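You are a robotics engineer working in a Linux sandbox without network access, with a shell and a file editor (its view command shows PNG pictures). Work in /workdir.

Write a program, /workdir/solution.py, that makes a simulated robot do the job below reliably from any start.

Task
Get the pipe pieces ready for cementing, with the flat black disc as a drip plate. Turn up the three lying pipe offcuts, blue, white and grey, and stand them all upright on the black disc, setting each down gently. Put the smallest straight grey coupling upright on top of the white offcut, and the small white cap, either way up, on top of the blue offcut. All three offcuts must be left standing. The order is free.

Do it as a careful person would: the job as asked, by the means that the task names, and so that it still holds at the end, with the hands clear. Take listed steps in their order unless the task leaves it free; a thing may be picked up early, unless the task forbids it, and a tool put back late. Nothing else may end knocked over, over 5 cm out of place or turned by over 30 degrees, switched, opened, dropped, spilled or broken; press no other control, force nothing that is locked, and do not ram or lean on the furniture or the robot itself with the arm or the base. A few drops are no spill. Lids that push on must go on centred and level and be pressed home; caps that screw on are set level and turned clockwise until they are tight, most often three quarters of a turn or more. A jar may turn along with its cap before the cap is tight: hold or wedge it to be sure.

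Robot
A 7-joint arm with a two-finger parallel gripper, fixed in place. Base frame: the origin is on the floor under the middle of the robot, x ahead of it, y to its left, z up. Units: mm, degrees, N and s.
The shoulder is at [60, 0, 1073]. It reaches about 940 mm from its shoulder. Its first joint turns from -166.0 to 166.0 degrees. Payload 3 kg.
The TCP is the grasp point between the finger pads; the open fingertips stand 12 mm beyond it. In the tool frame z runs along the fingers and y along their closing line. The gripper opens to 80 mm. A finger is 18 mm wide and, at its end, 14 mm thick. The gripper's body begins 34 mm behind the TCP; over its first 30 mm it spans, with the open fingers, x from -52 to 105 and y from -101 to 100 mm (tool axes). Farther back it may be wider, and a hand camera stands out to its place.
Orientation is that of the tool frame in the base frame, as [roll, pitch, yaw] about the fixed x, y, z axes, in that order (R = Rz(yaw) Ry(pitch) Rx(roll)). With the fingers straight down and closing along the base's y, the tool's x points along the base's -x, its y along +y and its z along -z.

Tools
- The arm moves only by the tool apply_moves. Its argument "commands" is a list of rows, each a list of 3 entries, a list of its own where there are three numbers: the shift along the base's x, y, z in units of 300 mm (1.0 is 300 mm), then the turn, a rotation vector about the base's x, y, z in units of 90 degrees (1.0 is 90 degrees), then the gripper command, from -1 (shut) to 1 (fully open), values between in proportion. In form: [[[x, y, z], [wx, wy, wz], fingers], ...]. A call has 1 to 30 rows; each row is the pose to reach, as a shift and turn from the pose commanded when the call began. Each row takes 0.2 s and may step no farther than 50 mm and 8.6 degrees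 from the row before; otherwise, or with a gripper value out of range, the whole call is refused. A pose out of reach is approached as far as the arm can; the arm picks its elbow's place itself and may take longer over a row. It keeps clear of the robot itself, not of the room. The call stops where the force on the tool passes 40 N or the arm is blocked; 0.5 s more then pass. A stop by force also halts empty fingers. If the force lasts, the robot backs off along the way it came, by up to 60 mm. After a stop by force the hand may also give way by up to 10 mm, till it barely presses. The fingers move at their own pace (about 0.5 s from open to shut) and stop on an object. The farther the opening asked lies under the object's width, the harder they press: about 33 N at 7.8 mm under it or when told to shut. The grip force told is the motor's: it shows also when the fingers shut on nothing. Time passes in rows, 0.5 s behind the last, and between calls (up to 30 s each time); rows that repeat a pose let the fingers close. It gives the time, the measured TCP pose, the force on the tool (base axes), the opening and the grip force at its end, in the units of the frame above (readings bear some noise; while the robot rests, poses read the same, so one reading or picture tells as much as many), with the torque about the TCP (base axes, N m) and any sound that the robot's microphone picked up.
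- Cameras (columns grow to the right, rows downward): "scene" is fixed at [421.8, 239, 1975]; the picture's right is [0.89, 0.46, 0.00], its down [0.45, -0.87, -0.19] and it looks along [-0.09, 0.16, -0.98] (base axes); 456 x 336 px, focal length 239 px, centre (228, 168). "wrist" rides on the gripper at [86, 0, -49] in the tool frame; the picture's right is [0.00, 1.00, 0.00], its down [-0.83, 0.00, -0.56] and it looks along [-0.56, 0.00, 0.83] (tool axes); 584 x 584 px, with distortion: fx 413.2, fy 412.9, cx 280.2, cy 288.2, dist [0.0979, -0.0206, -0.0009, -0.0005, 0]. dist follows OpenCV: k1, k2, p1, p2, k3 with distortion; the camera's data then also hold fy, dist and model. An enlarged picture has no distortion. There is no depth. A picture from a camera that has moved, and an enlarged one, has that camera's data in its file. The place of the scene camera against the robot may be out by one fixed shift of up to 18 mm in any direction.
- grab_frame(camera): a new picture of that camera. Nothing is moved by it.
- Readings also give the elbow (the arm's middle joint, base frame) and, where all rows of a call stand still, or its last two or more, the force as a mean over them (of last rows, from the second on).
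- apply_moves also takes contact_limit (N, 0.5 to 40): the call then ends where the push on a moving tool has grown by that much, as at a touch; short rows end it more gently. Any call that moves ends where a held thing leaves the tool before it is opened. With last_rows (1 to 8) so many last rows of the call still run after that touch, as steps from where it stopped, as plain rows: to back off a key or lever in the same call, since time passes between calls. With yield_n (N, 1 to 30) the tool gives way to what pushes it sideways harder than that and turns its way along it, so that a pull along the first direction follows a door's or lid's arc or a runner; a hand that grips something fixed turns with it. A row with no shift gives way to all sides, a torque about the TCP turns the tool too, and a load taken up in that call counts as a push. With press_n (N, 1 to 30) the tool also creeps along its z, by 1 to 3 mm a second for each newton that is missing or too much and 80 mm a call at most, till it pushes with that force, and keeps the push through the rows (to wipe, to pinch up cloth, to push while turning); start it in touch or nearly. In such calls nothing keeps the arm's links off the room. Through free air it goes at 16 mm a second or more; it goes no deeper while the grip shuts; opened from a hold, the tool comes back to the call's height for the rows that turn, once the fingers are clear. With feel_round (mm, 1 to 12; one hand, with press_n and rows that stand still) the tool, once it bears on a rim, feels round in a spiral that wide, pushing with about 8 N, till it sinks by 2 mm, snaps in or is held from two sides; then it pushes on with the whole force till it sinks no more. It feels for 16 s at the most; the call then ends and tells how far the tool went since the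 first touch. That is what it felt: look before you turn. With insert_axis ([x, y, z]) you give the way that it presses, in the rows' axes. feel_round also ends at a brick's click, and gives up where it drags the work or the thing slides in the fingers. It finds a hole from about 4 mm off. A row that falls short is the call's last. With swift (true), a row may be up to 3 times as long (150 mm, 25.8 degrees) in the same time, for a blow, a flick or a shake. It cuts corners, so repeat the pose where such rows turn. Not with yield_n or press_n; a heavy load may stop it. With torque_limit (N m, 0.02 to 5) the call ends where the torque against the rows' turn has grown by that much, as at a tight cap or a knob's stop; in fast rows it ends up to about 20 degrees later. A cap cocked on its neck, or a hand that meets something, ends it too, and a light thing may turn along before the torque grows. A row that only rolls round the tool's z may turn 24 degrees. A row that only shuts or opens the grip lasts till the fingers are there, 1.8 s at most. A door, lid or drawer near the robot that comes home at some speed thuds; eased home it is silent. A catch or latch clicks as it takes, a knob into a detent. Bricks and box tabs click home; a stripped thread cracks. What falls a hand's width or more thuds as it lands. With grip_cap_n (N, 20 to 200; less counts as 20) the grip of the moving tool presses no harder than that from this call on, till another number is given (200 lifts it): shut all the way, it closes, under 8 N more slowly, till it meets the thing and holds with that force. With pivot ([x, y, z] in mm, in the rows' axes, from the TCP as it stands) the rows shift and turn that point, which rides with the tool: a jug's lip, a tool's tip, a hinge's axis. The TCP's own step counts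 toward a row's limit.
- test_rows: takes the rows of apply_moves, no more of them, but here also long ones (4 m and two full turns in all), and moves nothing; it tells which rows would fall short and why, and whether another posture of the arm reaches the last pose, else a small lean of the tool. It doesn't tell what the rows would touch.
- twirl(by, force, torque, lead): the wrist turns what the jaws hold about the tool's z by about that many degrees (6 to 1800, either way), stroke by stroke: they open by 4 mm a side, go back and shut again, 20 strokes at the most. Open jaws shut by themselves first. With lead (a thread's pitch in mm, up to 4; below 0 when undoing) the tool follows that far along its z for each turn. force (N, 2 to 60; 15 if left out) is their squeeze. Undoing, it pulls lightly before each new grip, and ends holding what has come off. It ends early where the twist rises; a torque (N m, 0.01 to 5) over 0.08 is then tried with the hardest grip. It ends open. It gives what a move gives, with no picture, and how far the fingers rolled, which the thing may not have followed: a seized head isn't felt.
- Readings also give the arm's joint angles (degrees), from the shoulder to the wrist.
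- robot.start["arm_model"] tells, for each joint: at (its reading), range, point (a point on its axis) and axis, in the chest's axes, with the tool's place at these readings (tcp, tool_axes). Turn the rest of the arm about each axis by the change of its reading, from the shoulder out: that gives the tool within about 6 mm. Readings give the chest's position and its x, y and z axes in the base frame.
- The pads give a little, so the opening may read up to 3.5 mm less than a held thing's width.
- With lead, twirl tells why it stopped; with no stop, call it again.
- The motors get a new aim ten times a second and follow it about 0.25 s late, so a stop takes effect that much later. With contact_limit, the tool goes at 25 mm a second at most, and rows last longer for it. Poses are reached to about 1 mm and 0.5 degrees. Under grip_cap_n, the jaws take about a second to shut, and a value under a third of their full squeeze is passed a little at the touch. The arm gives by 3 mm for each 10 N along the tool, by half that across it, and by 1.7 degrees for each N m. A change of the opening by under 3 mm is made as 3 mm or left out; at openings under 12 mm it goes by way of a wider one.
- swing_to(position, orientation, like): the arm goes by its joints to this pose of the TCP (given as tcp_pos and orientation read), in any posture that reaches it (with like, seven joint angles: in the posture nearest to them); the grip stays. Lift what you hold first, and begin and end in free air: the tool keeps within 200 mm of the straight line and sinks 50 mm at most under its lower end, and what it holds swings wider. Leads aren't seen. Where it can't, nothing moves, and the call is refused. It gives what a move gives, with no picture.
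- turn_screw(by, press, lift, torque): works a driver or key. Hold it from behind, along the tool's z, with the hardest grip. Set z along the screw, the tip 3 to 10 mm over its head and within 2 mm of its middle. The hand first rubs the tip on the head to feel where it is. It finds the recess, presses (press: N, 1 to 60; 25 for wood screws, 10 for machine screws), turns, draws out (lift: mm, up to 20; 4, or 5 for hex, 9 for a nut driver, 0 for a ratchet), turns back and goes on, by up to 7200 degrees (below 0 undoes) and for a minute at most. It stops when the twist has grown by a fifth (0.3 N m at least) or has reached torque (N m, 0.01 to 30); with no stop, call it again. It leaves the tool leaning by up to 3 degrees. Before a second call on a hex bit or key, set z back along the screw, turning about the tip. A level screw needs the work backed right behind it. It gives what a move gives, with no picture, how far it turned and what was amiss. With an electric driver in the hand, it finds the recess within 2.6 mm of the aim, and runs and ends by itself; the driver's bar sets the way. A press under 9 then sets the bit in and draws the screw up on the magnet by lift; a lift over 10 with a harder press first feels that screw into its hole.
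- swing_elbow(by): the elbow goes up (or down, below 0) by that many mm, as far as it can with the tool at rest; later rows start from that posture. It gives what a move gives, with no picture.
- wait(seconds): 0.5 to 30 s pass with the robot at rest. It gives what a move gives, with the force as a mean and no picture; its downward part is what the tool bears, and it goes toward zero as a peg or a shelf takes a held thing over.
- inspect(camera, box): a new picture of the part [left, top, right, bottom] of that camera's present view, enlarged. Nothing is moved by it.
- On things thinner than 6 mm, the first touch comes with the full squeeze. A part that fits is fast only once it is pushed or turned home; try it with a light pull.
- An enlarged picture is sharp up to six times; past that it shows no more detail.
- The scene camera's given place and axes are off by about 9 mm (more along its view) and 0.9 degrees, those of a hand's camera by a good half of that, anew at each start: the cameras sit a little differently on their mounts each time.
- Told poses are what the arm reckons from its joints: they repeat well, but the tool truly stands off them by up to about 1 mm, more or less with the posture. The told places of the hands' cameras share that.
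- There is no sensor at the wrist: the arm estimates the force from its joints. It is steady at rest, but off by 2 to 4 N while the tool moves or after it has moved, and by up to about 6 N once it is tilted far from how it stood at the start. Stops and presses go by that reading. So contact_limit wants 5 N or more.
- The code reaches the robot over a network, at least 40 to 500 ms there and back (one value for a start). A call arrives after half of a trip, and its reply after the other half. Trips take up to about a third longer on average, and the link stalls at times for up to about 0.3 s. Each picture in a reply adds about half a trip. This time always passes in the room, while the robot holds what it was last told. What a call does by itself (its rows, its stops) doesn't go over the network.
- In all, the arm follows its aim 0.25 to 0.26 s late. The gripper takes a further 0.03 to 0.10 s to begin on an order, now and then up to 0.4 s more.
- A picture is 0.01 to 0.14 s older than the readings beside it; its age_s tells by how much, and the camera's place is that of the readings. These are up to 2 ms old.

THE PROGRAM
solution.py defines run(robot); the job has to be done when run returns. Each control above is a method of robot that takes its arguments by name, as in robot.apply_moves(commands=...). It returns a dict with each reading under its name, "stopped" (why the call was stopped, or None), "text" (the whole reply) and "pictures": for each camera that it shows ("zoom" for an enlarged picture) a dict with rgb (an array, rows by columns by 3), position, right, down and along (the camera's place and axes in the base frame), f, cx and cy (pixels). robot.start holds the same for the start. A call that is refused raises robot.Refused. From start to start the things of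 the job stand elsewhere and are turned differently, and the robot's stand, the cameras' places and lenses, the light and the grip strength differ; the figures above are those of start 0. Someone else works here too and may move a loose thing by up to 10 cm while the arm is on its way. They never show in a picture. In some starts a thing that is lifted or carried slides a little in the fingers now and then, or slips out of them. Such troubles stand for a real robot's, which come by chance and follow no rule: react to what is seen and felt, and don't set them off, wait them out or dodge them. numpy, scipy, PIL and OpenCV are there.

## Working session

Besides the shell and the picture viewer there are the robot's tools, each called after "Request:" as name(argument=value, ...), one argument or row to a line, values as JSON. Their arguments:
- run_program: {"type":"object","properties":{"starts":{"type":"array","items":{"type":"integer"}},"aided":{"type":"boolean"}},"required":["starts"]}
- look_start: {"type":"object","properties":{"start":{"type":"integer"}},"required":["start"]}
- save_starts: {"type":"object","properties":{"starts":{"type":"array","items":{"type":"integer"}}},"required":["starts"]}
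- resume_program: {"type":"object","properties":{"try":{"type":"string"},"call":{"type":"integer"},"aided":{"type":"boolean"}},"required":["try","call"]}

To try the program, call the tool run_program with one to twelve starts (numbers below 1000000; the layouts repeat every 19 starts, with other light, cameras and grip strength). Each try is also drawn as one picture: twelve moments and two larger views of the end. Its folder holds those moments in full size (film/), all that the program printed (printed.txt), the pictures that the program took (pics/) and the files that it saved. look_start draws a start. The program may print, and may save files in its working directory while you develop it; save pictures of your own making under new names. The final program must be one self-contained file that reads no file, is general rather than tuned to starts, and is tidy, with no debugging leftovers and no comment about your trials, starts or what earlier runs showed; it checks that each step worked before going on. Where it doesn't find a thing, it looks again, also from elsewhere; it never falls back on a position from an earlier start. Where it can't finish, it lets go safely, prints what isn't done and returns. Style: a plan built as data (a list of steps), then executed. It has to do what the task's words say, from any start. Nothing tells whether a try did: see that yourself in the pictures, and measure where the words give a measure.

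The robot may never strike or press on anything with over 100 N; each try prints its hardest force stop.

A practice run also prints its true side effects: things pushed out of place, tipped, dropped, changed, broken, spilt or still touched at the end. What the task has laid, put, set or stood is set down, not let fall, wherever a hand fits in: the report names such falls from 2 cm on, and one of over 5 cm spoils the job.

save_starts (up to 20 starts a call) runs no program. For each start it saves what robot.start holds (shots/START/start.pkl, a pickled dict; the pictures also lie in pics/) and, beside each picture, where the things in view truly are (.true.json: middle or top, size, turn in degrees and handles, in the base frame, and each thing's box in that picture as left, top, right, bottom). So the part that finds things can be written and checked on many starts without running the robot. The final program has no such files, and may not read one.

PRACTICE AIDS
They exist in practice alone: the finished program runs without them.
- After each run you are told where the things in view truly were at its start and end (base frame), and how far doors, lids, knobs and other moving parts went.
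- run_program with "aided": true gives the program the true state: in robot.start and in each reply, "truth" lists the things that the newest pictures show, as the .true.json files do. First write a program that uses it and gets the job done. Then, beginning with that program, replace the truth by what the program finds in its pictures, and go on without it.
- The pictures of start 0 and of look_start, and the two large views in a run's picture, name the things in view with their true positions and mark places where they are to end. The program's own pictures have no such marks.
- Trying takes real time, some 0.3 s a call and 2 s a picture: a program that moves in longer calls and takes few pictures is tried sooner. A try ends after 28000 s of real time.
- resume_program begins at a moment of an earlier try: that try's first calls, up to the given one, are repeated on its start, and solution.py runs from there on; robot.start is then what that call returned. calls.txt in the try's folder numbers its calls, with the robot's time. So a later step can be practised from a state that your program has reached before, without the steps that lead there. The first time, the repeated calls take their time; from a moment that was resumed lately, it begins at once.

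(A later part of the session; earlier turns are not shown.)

View /workdir/pics/sheet.png

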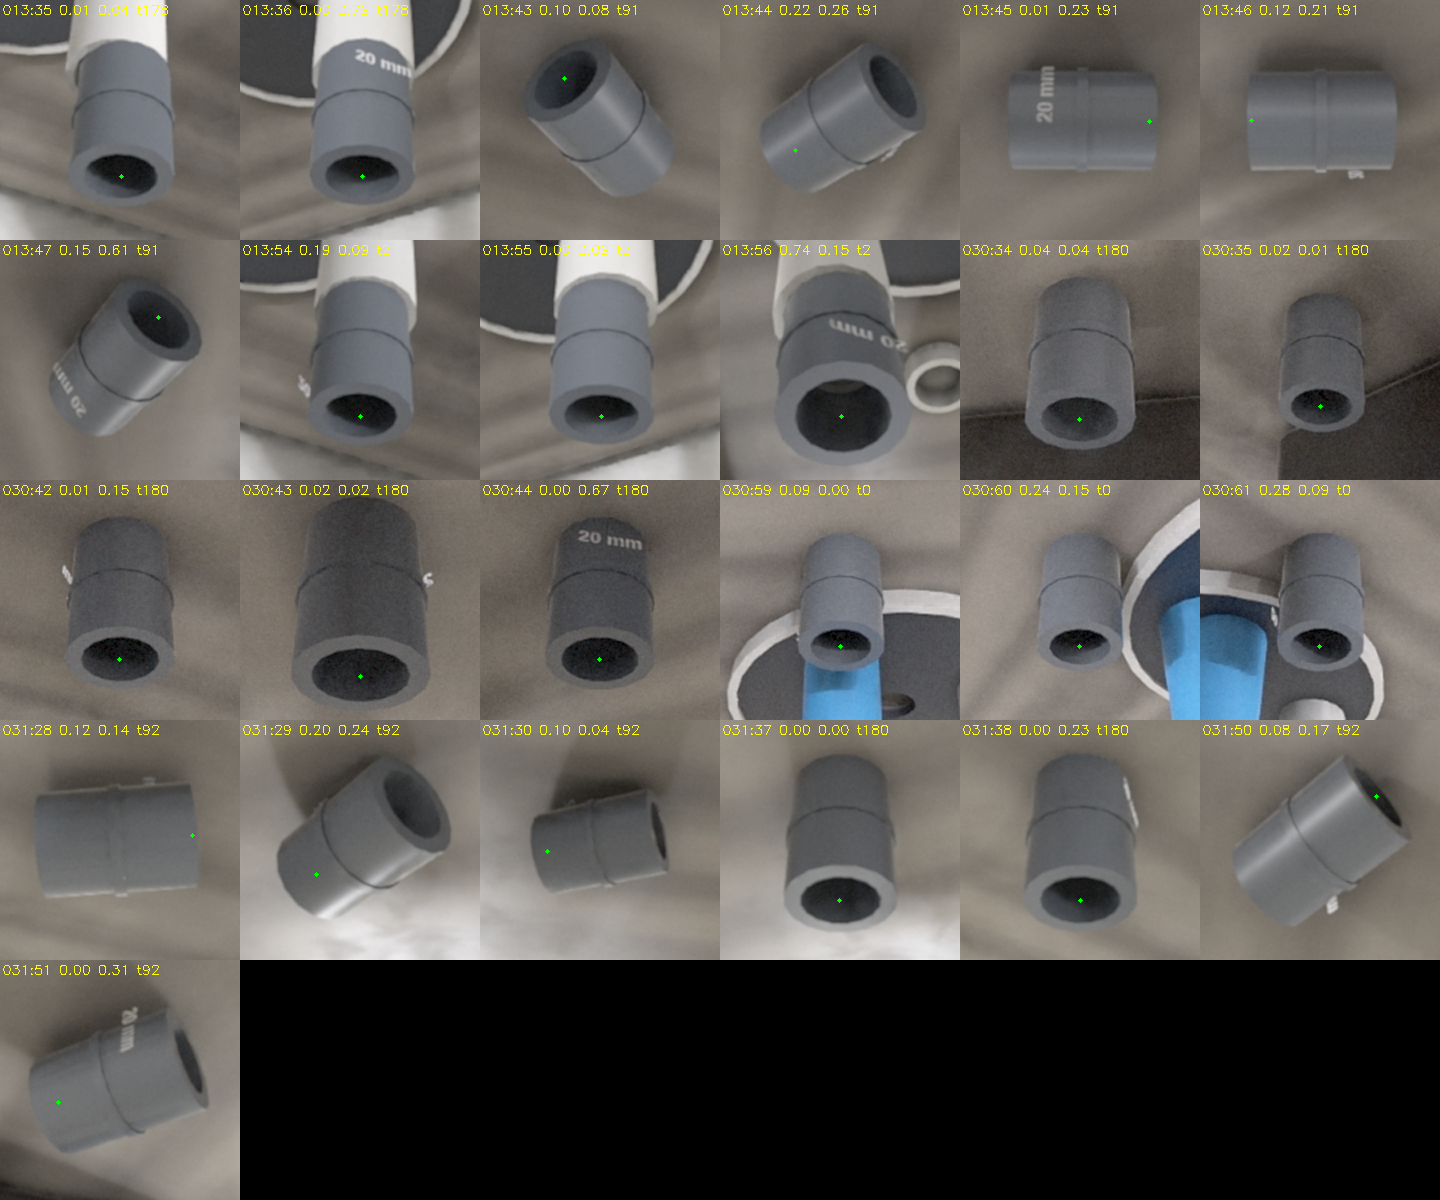

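```bash
cd /workdir; ls; ls dev; wc -l dev/p*.py
```

```text
__pycache__
dev
pics
runs
shots
solution.py
start0
aided.py
crops.py
ed.py
force.py
force2.py
lib.py
m1.py
mk.sh
old
p1_base.py
p2_plan.py
p3_picture.py
p4_vision.py
p5_hand.py
p6_scout.py
p7_job.py
rep.py
res.py
see.py
sheet.py
sheet2.py
spy.py
t_bench.py
t_cal.py
t_col.py
t_cover.py
t_dim.py
t_drift.py
t_elbow.py
t_false.py
t_ik.py
t_j5.py
t_j5b.py
t_label.py
t_load.py
t_load2.py
t_marks.py
t_moved.py
t_moves.py
t_ov.py
t_search.py
t_survey.py
t_tray.py
  315 dev/p1_base.py
  306 dev/p2_plan.py
  102 dev/p3_picture.py
  295 dev/p4_vision.py
  123 dev/p5_hand.py
  214 dev/p6_scout.py
  368 dev/p7_job.py
 1723 total
```

```bash
cd /workdir; cat dev/p4_vision.py
```

```text
# --------------------------------------------------------------------------- fitting models to edges

NEAR_END, FAR_END = slice(-30), slice(-30, -20)          # among the pieces of an outline


@dataclass(frozen=True)
class Fit:
    """How well edges bear a tube out (0 to 1), overall and at its weaker end, and its share in view."""
    tube: Tube
    support: float
    ends: float
    share: float

    def shows(self, share):
        """Whether so much of the outline is in view; of a wide ring, less will do."""
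        return self.share * max(1.0, self.tube.kind.radius / 36) > share

    @property
    def good(self):
        """Enough for a thing that was expected here."""
        return self.support > 0.42 and self.shows(0.35) and (self.tube.upright or self.ends > 0.33)

    @property
    def clear(self):
        """Enough for a thing that might be anywhere."""
        return self.good and self.support > 0.53 and self.shows(0.6)


def outline(kind, centres, axes, eye):
    """Pieces of the edges that tubes show to the eye: their middles, and the way along each."""
    radius, half = 0.988 * kind.radius, kind.length / 2
    along = ((eye - centres) * axes).sum(-1, keepdims=True)
    axes, along = axes * np.where(along < 0, -1, 1), np.abs(along)
    across = eye - centres - along * axes + 1e-3
    limb = np.arccos(np.minimum(radius / np.linalg.norm(across, axis=-1, keepdims=True), 1))
    count = 24 if kind.radius < 50 else 72
    circle, spread = np.linspace(-np.pi, np.pi, count, endpoint=False), np.linspace(-0.9, 0.9, 10)
    open_end, step = along > half, 2 * np.pi / count
    parts = [  # height, radius, angle from the eye's side, length round the tube and length along it
        (half, radius, circle, radius * step * (open_end | (np.abs(circle) < limb)), 0.0),
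        (half, 0.988 * kind.bore, circle, kind.bore * step * open_end, 0.0),
        (-half, radius, limb * spread, radius * limb / 5, 0.0),
        (half * spread, radius, limb, 0.0, half / 5 * (limb > 0)),
        (half * spread, radius, -limb, 0.0, half / 5 * (limb > 0)),
    ]
    parts = [np.broadcast_arrays(*part, limb)[:5] for part in parts]
    height, out, angle, round_it, along_it = np.concatenate(parts, axis=-1)[..., None]
    axes, front = axes[:, None], unit(across)[:, None]
    side, cos, sin = np.cross(axes, front), np.cos(angle), np.sin(angle)
    return (centres[:, None] + height * axes + out * (cos * front + sin * side),
            round_it * (cos * side - sin * front) + along_it * axes)


def edge_support(picture, points, ways, blur, view):
    """For each piece: how clear an edge runs along it, its weight, and whether it is in view."""
    pixels = picture.project(points)
    run = picture.project(points + 0.1 * ways) - pixels
    length = np.linalg.norm(run, axis=-1)
    right, down = (run / (length[..., None] + 1e-9)).transpose(2, 0, 1)[..., None]
    slopes = sample(picture.slopes(blur), pixels)
    crossing = np.linalg.norm(slopes[..., :2] * down - slopes[..., 2:] * right, axis=-1)
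    running = np.linalg.norm(slopes[..., :2] * right + slopes[..., 2:] * down, axis=-1)
    return crossing / (crossing + 2 * running + 0.12), np.sqrt(length), sample(view, pixels)


def evidence(support, weight, seen, counted=1.0):
    """Mean support of the counted pieces; a hidden one gets as much as a chance edge would."""
    weight = weight * counted
    return (weight * (seen * support + (1 - seen) * 0.25)).sum(1) / (weight.sum(1) + 1e-9)


def best_fit(judge, count):
    """The `count` numbers in -1..1 that judge(tries, blur) rates highest, bred from the best of many."""
    random = np.random.default_rng(0)
    tries = random.uniform(-1, 1, (150 * count ** 2, count))
    tries[::4] *= 0.25
    for blur in (3.0, 3.0, 2.0, 2.0, 1.4, 1.4, 1.0, 1.0, 1.0):
        best = tries[np.argsort(-judge(tries, blur))[:24]]
        a, b, c = best[random.integers(24, size=(3, 60 * count))]
        tries = np.clip(np.vstack([best, a + random.uniform(0.2, 1.0, (len(a), 1)) * (b - c)]), -1, 1)
    return best[:1]


def fit_tube(picture, guess, moves, view, doubt=0.0):
    """Fit a tube to the edges. Each move is a largest (shift, turn), and costs `doubt` in full."""
    moves = np.array([np.r_[shift, turn] for shift, turn in moves])

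    def moved(amounts):
        change = amounts @ moves
        return guess.centre + change[:, :3], Rotation.from_rotvec(change[:, 3:], degrees=True).apply(guess.axis)

    def pieces(amounts, blur):
        return edge_support(picture, *outline(guess.kind, *moved(amounts), picture.origin), blur, view)

    counted = pieces(np.zeros((1, len(moves))), 1.0)[2]
    best = best_fit(lambda tries, blur: evidence(*pieces(tries, blur), counted) - doubt * np.abs(tries).sum(1),
                    len(moves))
    (centre,), (axis,) = moved(best)
    (support,), (weight,), (seen,) = pieces(best, 1.0)
    share = weight * seen / (weight.sum() + 1e-9)
    ends = [support[end] @ share[end] / share[end].sum() for end in (NEAR_END, FAR_END) if share[end].sum() > 0.05]
    return Fit(replace(guess, centre=centre, axis=axis), support @ share / max(share.sum(), 1e-3),
               min(ends, default=0.0), share.sum())


def refit(picture, tube, reach, view):
    """Fit a tube that rests within `reach` of where it was."""
    moves = [(reach * heading(0.0), STILL), (reach * heading(90.0), STILL)]
    return fit_tube(picture, tube, moves + [(STILL, 8 * UP)] * (not tube.upright), view)


def has_its_colour(picture, tube, view, bench_warmth):
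    """Whether the face that the tube turns to the camera has the colour of its kind."""
    if tube.kind == DISC:
        return True
    toward = unit(picture.origin - tube.top)
    if tube.upright and toward[2] > 0.5:
        points = tube.top + (tube.kind.radius + tube.kind.bore) / 2 * heading(np.arange(0.0, 360, 15))
    else:
        points = np.linspace(tube.foot, tube.top, 12)[1:-1] + 0.9 * tube.kind.radius * toward
    pixels = picture.project(points)
    pixels = pixels[sample(view, pixels) > 0.5]
    if len(pixels) < 3:
        return False
    brightness, warmth = np.median(sample(picture.tones, pixels), axis=0) - (4.8, bench_warmth - 0.3)
    paleness = brightness + 1.5 * warmth
    return {"blue": warmth < -1.2, "white": paleness > -0.15,
            "grey": -1.2 < warmth < 0.17 and paleness < 0.2}[tube.kind.colour]


def fit_load(picture, held):
    """Fit the held thing; that it has slid or swung round the pads is believed only on clear signs."""
    origin, axes, _ = picture.hand
    tube, closing = held.in_base(origin, axes), axes[:, 1]
    across = np.cross(closing, tube.axis)
    firm = [(2 * way, STILL) for way in (tube.axis, across, closing)]
    loose = [(min(20, tube.kind.length / 2) * tube.axis, STILL), (6 * across, STILL), firm[2],
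             (np.radians(20) * np.cross(closing, tube.centre - origin), 20 * closing)]
    near, far = (fit_tube(picture, tube, moves, picture.open_view, 0.02) for moves in (firm, loose))
    fit = far if far.support > near.support + 0.05 else near
    if fit.ends < 0.3:
        loose[0] = (0.6 * tube.kind.length * tube.axis, STILL)
        anywhere = fit_tube(picture, tube, loose, picture.open_view, 0.02)
        fit = anywhere if anywhere.ends > 0.45 and anywhere.support > fit.support + 0.08 else fit
    return replace(fit, tube=fit.tube.in_tool(origin, axes))


def print_marks(picture, tube, view):
    """How much fine, bright print shows on the half of a coupling that its axis points to, and on the other."""
    size = 2 * int(1.0 / picture.pixel_size(tube.centre)) + 3
    marks = cv2.morphologyEx(smooth(picture.tones[..., 0], 0.8), cv2.MORPH_TOPHAT, np.ones((size, size), np.uint8))
    normals = tube.normals(8)
    middles = tube.centre + (tube.kind.radius + 0.3) * normals + PRINT_HEIGHT * np.outer((1, -1), tube.axis)[:, None]
    patch = (np.linspace(-9, 9, 25)[:, None, None] * np.cross(normals, tube.axis)[:, None, None]
             + np.linspace(-1.5, 1.5, 5)[:, None] * tube.axis)
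    pixels = picture.project(middles[:, :, None, None] + patch)
    amounts = (np.clip(sample(marks, pixels) / 0.2 - 0.3, 0, 1) * sample(view, pixels)).mean((2, 3))
    return (amounts * ((unit(picture.origin - middles) * normals).sum(-1) > 0.3)).max(1)


def solve_mount(sightings, height):
    """From (picture, middle in camera axes) pairs: the camera's mounting error, the middle, and the misfit."""
    def errors(x):
        rows = [x[:3] / 8, x[3:6] / 0.5, (x[8:] - height) / 2]
        for picture, seen in sightings:
            picture.correct(x[:6])
            ray, off = unit(seen), (x[6:] - picture.origin) @ picture.axes - seen
            rows += [np.cross(ray, off) / 0.3, [ray @ off / (0.006 * seen[2])]]
        return np.concatenate(rows)

    picture, seen = sightings[0]
    fit = least_squares(errors, np.r_[np.zeros(6), picture.origin + picture.axes @ seen])
    return fit.x[:6], fit.x[6:], np.abs(errors(fit.x)).max()


# --------------------------------------------------------------------------- searching the bench

def edge_map(views, area, step):
    """Edges seen on a level grid, as complex numbers whose angle is twice the edge's direction."""
    total, count = 0.0, 0.0
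    for picture, view in views:
        pixels = picture.project(area)
        down, across = np.gradient(smooth(sample(picture.tones, pixels), 1.0), axis=(0, 1))
        way, seen = across - 1j * down, sample(view, pixels)
        total = total + seen * (way ** 2).sum(-1) / ((np.abs(way) ** 2).sum(-1) + 0.002 * step)
        count = count + seen
    return total / np.maximum(count, 1)


def circle_line(radius):
    points = radius * np.exp(2j * np.pi * np.arange(0, 1, 0.1 / radius))
    return points, 1j * points / radius


def polygon_line(corners):
    points = np.concatenate([np.linspace(a, b, int(abs(b - a)), endpoint=False)
                             for a, b in zip(corners, np.roll(corners, -1))])
    ways = np.roll(points, -1) - points
    return points, ways / np.abs(ways)


def box_line(half):
    return polygon_line(np.array([1, -1, -1, 1]) * half[0] + 1j * np.array([1, 1, -1, -1]) * half[1])


def match_lines(views, room, height, lines, turns, step, count):
    """The `count` best (place, direction) matches of level lines at this height over the ground."""
    bench = room.bench
    area = bench.point(np.arange(-20.0, BENCH_DEPTH, step)[:, None], np.arange(-850.0, 850, step))
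    coarse = area[::8, ::8] + height * UP
    seen = np.flatnonzero(np.any([picture.shows(picture.project(coarse)) for picture, _ in views], axis=(0, 1)))
    if len(seen) < 2:
        return []
    area = area[:, 8 * seen[0]:8 * seen[-1]]
    area[..., 2] = room.ground(area) + height
    edges = edge_map(views, area, step)
    points, ways = map(np.concatenate, zip(*lines))
    size, scores = int(np.abs(points).max() / step) + 2, []
    for turn in np.exp(1j * np.radians(turns)):
        cells = np.round(size * (1 + 1j) - points * turn / step)
        kernel = np.zeros((2 * size + 1, 2 * size + 1), np.complex64)
        np.add.at(kernel, (cells.real.astype(int), cells.imag.astype(int)), np.conj(ways * turn) ** 2 / len(ways))
        scores.append(fftconvolve(edges, kernel, mode="same").real)
    best = np.max(scores, axis=0)
    peaks = np.argwhere((best == maximum_filter(best, int(24 / step))) & (best > 0.15))
    peaks = peaks[np.argsort(-best[tuple(peaks.T)])[:count]]
    return [(area[i, j], bench.yaw + turns[np.argmax([score[i, j] for score in scores])]) for i, j in peaks]


def search(picture, kind, room, view):
    """Fits of the thing wherever the picture hints at it, standing or lying."""
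    views, guesses = [(picture, view)], []
    rings = [circle_line(kind.radius), circle_line(kind.bore)]
    for top, _ in match_lines(views, room, kind.length, rings, [0.0], 1.2, 3):
        guesses.append(Tube(kind, top - UP * kind.length / 2, UP))
    if kind != DISC:
        box = [box_line((kind.length / 2, kind.radius))]
        for centre, turn in match_lines(views, room, FLAT * kind.radius, box, np.arange(0.0, 180, 6), 2.5, 3):
            guesses.append(Tube(kind, centre, heading(turn)))
    return [refit(picture, guess, 5 if guess.upright else 10, view) for guess in guesses]


def candidates(pictures, kinds, room, hiding=()):
    """Fits of these things in the right colours and clear of the `hiding` tubes, the best first."""
    fits = []
    for picture in pictures:
        view = picture.view_past(hiding)
        fits += [fit for kind in kinds for fit in search(picture, kind, room, view)
                 if fit.good and room.bench.depth(fit.tube.centre) > 0
                 and not any(fit.tube.overlaps(tube) for tube in hiding)
                 and has_its_colour(picture, fit.tube, view, room.warmth)]
    return sorted(fits, key=lambda fit: -fit.support)


def assign(fits):
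    """One tube of each kind, no two in one place."""
    found = {}
    for fit in fits:
        if fit.clear and not any(fit.tube.overlaps(tube) for tube in found.values()):
            found.setdefault(fit.tube.kind, fit.tube)
    return found


def find_elbows(pictures, room):
    """The arms of the elbows that lie in the tray."""
    arms = []
    for kind in ELBOW_ARMS:
        side, far = kind.radius, kind.length - kind.radius
        shape = polygon_line(np.array([far - side * 1j, far + side * 1j, side + side * 1j, side + far * 1j,
                                       -side + far * 1j, -side, -0.7 * (side + side * 1j), -side * 1j]))
        known = arms + [tube for tube in room.tubes.values() if tube.upright]
        views = [(picture, picture.view_past(known)) for picture in pictures
                 if picture.shows(picture.project(room.tray.centre[None]))[0]]
        matches = match_lines(views, room, FLAT * side, [shape], np.arange(0.0, 360, 6), 2.5, 6) if views else []
        for bend, turn in [match for match in matches if room.tray.beyond(match[0], TRAY_INSIDE) < -side][:1]:
            arms += [Tube(kind, bend + (far - side) / 2 * way, way) for way in heading(turn + np.array([0.0, 90.0]))]
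    return arms


def find_tray(pictures, room):
    """The tray by the two edges of its rim, or None."""
    lines = [box_line(TRAY_INSIDE), box_line(TRAY_OUTSIDE)]
    views = [(picture, picture.open_view) for picture in pictures]
    points, ways = (np.concatenate(part)[::12] for part in zip(*lines))
    for centre, yaw in match_lines(views, Room(room.bench), TRAY_RIM, lines, np.arange(0.0, 180, 2.5), 3.0, 1):
        def judge(tries, blur):
            ahead, left = (heading(yaw + 3 * tries[:, 2] + turn)[:, None] for turn in (0, 90))
            places, runs = (part.real[:, None] * ahead + part.imag[:, None] * left for part in (points, ways))
            places = places + (centre + tries * (8, 8, 0))[:, None]
            return sum(evidence(*edge_support(picture, places, runs, 1.5 * blur, view)) for picture, view in views)

        best = best_fit(judge, 3)
        return Tray(centre + best[0] * (8, 8, 0) - TRAY_RIM * UP, yaw + 3 * best[0, 2])
```

```bash
cd /workdir; cat dev/t_marks.py; cat dev/p6_scout.py
```

```text
exec(open('/workdir/dev/lib.py').read())
def cases():
    out=[]
    for run in sorted(glob.glob('/workdir/runs/0*/log.pkl')):
        if int(run.split('/')[-2][:3])<13: continue
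        for i,l in enumerate(load(run[:-8])):
            if 'read_way_up' in l['tag'] and l.get('sights'):
                n,c,a=l['sights'][-1]; l['pic'].correct(l['mount']); t=l['truth'].get(COUPLING.name)
                out.append((run.split('/')[-2][:3]+':'+str(i),l['pic'],Tube(COUPLING,c,a),t))
    return out
if __name__=='__main__':
    ims=[]
    for name,p,t,tr in cases():
        u,v=p.project(t.centre).astype(int); im=np.ascontiguousarray(np.pad(p.data['rgb'],((90,90),(90,90),(0,0)))[v:v+180,u:u+180,::-1])
        im=cv2.resize((255*(im/255.)**.6).astype(np.uint8),(240,240),interpolation=cv2.INTER_CUBIC); m=print_marks(p,t,p.open_view)
        e=(p.project(t.top)-(u-90,v-90))*240/180; cv2.circle(im,tuple(e.astype(int)),2,(0,255,0),-1)
        cv2.putText(im,f"{name} {m[0]:.2f} {m[1]:.2f} t{tr['tilt']}",(2,14),0,0.45,(0,255,255),1); ims.append(im)
    print(len(ims)); sheet(ims,6,240)
# --------------------------------------------------------------------------- finding things

CLOSE, WIDE = 250.0, 420.0                               # distances to look from
FREE_AIR = (120.0, 250.0)                                # from the bench's front edge and top
SURVEY_STOPS = (-420.0, -140.0, 140.0, 420.0)            # along the bench
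CALIBRATION_VIEWS = ((260, 0, -60), (150, 34, -60), (150, 0, 50), (150, 34, 150))    # distance, slant, azimuth


class Scout:
    """Takes the hand through the room, and keeps up with what its camera shows there."""

    def __init__(self, robot):
        self.hand = Hand(robot)
        first = [Picture(data) for data in robot.start["pictures"].values()]
        self.room = Room(replace(find_bench(first), doubt=60.0))
        self.planner = Planner(Arm(robot.start), self.room)

    def go_to(self, goals):
        """Go to the first of these poses that there is a way to."""
        hand = self.hand
        for goal in goals[self.planner.gap(goals, hand.shape) > 0][:8]:
            for path in itertools.islice(self.planner.routes(hand.pose, goal, hand.shape), 4):
                if hand.can_follow(path):
                    hand.follow(path)
                    return goal
        raise Unreachable("found no clear way")

    @property
    def planned_joints(self):
        return self.planner.arm.solve(self.hand.pose[None])[1][0]

    @property
    def flipped(self):
        """Whether the wrist or the shoulder has strayed out of the posture that moves are planned in."""
        return np.abs(self.hand.joints - self.planned_joints).max() > 90

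    def travel(self, goals):
        """Go to one of the poses; a flipped arm with an empty hand is first swung back, where the air is free."""
        hand, bench = self.hand, self.room.bench
        if hand.held is None and self.flipped:
            aside, tilt = np.array(list(itertools.product((0, -150, 150), (0, -20, 20, -40, 40)))).T
            places = bench.point(FREE_AIR[0], bench.along(hand.origin) + aside, FREE_AIR[1])
            poses = posed(places, hand.pose[3], hand.pose[4] + tilt)
            with suppress(Unreachable):
                self.go_to(poses[ranked(self.planner.strain(poses) + np.abs(aside) / 150 + np.abs(tilt) / 40)])
                if self.flipped:
                    hand.change_posture(self.planned_joints)
        return self.go_to(goals)

    def look_at(self, target, distance, slant=0.0, azimuth=None):
        """A picture of the target, past whatever is held."""
        hand = self.hand
        shape, sides = (hand_shape(FULL_OPENING), (0.0,)) if hand.held is None else (hand.shape, (-0.38, 0.38))
        azimuth = hand.pose[3] if azimuth is None else azimuth
        self.travel(self.planner.viewpoints(target, distance, slant, azimuth, shape, sides))
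        if hand.held is None:
            hand.set_fingers(FULL_OPENING)
        return hand.picture()

    def look_closely(self, tube, azimuth=None):
        if tube.upright and tube.kind != DISC:
            return self.look_at(tube.top, CLOSE, 22.0, azimuth)
        return self.look_at(tube.centre, CLOSE + tube.kind.radius, 0.0, azimuth)

    def another_azimuth(self, target):
        choices = self.planner.azimuths(target)[4:-4]
        return self.planner.random.choice(choices[np.abs(choices - self.hand.pose[3]) > 60])

    def survey(self):
        """Map the bench, the tray and the things, and measure how the hand camera is mounted."""
        room, self.hand.mount = self.room, np.zeros(6)
        pictures = [self.look_at(room.bench.point(250.0, along), WIDE) for along in SURVEY_STOPS]
        room.warmth = np.median([np.median(picture.tones[..., 1][picture.open_view > 0]) for picture in pictures])
        self.map_furniture(pictures, 25.0)
        room.tubes = assign(candidates(pictures, (CAP, WHITE), room))
        self.find(CAP)
        self.calibrate(room.tubes[CAP])
        for picture in pictures:
            picture.correct(self.hand.mount)
        self.map_furniture(pictures, 0.0)
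        room.tubes = assign(candidates(pictures, KINDS, room, [room.tubes[CAP]])) | {CAP: room.tubes[CAP]}
        if COUPLING in room.tubes and room.tubes[COUPLING].upright:
            room.tubes[COUPLING] = replace(room.tubes[COUPLING], way=1)
        room.elbows = find_elbows(pictures, room)
        room.tubes = {kind: tube for kind, tube in room.tubes.items() if not any(map(tube.overlaps, room.elbows))}
        places = room.bench.along(np.array([room.tray.centre] + [tube.centre for tube in room.tubes.values()]))
        room.span = places.min(), places.max()

    def map_furniture(self, pictures, doubt):
        room = self.room
        room.bench = replace(find_bench(pictures, room.bench), doubt=doubt + 10)
        tray = find_tray(pictures, room)
        if tray is None:
            raise Trouble("the tray was not found")
        room.tray = replace(tray, doubt=doubt / 2)

    def calibrate(self, tube):
        """Find the camera's mounting error from how one thing seems to shift between views."""
        ahead, height, sightings = bearing(tube.centre - self.planner.arm.shoulder), tube.centre[2], []
        for distance, slant, turn in CALIBRATION_VIEWS:
            picture = self.look_at(tube.centre, distance, slant, ahead + turn)
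            fit = fit_tube(picture, tube, [(18 * way, STILL) for way in np.eye(3)], picture.open_view)
            sightings.append((picture, (fit.tube.centre - picture.origin) @ picture.axes))
            mount, centre, misfit = solve_mount(sightings, height)
            if not fit.good or misfit > 4:
                raise Trouble("the views for the camera's calibration disagree")
            self.hand.mount, tube = mount, replace(tube, centre=centre)
        self.room.note(replace(tube, centre=np.r_[centre[:2], height]))

    def certain_tubes(self):
        room = self.room
        tubes = [tube for kind, tube in room.tubes.items() if kind not in room.doubtful | {DISC}]
        return tubes + room.elbows + self.hand.load

    def view_of(self, picture, tube):
        """The part of the picture in which nothing known stands before this thing."""
        def distance(other):
            return np.linalg.norm(other.centre - picture.origin)

        view = picture.view_past([other for other in self.certain_tubes() if other.kind != tube.kind
                                  and (tube.kind == DISC or distance(other) < distance(tube))])
        for wall in self.room.tray.walls_between(picture.origin, tube.centre):
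            picture.cover(view, wall)
        return view

    def sight(self, picture, tube, reach, strict=False):
        """Whether the thing is within `reach` of this place, where it is then noted; None if out of view."""
        view = self.view_of(picture, tube)
        fit = refit(picture, tube, reach, view)
        if not fit.shows(0.35):
            return None
        if ((fit.clear if strict else fit.good) and has_its_colour(picture, fit.tube, view, self.room.warmth)
                and not any(fit.tube.overlaps(arm) for arm in self.room.elbows)):
            self.room.note(fit.tube)
            return True
        return False

    def views_for(self, kind):
        """Pictures of where the thing was last, of its surroundings, and then of the whole bench."""
        room, last = self.room, self.room.tubes.get(kind)
        looks = []
        if last is not None:
            looks += [lambda: self.look_closely(last),
                      lambda: self.look_closely(last, self.another_azimuth(last.centre)),
                      lambda: self.look_at(last.centre, WIDE, 0.0, self.another_azimuth(last.centre))]
        places = room.bench.point(np.array([[130.0], [380.0]]), np.arange(-600.0, 501, 220)).reshape(-1, 3)
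        near = self.hand.origin if last is None else last.centre
        looks += [partial(self.look_at, place, 0.8 * WIDE) for place in sorted(places, key=partial(apart, near))]
        for look in looks:
            try:
                yield look()
            except Unreachable:
                continue

    def find(self, kind):
        """Get a close look at the thing, searching ever wider if it is not where it was."""
        room, last, rejected = self.room, self.room.tubes.get(kind), []
        room.doubtful.add(kind)
        for picture in self.views_for(kind):
            for other in TOP_DOWN:
                if other in room.doubtful and other in room.tubes:
                    self.sight(picture, room.tubes[other], 20 if other == kind else 6, strict=True)
            if kind not in room.doubtful:
                return
            fits = candidates([picture], room.doubtful, room, self.certain_tubes())
            tube = assign([fit for fit in fits if fit.tube.kind != kind
                           or not any(fit.tube.overlaps(other) for other in rejected)]).get(kind)
            if tube is not None:
                if last is not None and last.upright and tube.upright and abs(last.centre[2] - tube.centre[2]) < 8:
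                    tube = replace(tube, way=last.way)      # shifted, not fallen
                room.tubes[kind] = tube
                for _ in range(2):
                    if self.sight(self.look_closely(tube, self.another_azimuth(tube.centre)), tube, 20, strict=True):
                        return
                rejected.append(tube)
        raise Missing(f"the {kind.name} was not found")

    def approach(self, kind, goals):
        """Go to one of the poses beside the thing, and make sure that it is still there."""
        hand, room = self.hand, self.room
        opening, before = hand.opening, room.tubes[kind]
        goal = self.travel(goals)
        if hand.held is None and self.flipped:
            self.travel(goal[None])
        if self.sight(hand.picture(), before, 8) is False:
            self.find(kind)
            after = room.tubes[kind]
            if np.linalg.norm(after.centre - before.centre) > 5 or abs(after.axis @ before.axis) < 0.99:
                raise Trouble(f"the {kind.name} has moved")
            hand.set_fingers(opening)
            self.travel(goal[None])
        return goal

    def read_way_up(self, kind):
        """Tell a fallen coupling's ends apart by its print, looking at one side after another."""
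        hand, room, marks = self.hand, self.room, np.zeros(2)
        tube = room.tubes[kind]
        poses = self.planner.viewpoints(tube.centre, 150.0, 48.0, hand.pose[3], hand_shape(FULL_OPENING))
        eyes = poses[:, :3] + tool_axes(poses) @ CAMERA_PLACE
        new_sides = unit(eyes - tube.centre) @ tube.normals(8).T > 0.45
        with suppress(Unreachable):
            while new_sides.any() and abs(marks[0] - marks[1]) < 0.2:
                gain = new_sides.sum(1)
                pose = self.travel(poses[ranked(np.where(gain > 0, np.linspace(0, 8, len(gain)) - gain, np.inf))])
                new_sides[:, new_sides[(poses == pose).all(1).argmax()]] = False
                hand.set_fingers(FULL_OPENING)
                picture = hand.picture()
                if self.sight(picture, room.tubes[kind], 4):
                    tube = room.tubes[kind]
                    marks = np.maximum(marks, print_marks(picture, tube, self.view_of(picture, tube)))
        if abs(marks[0] - marks[1]) > 0.08:
            room.tubes[kind] = replace(tube, way=1 if marks[0] > marks[1] else -1)
```

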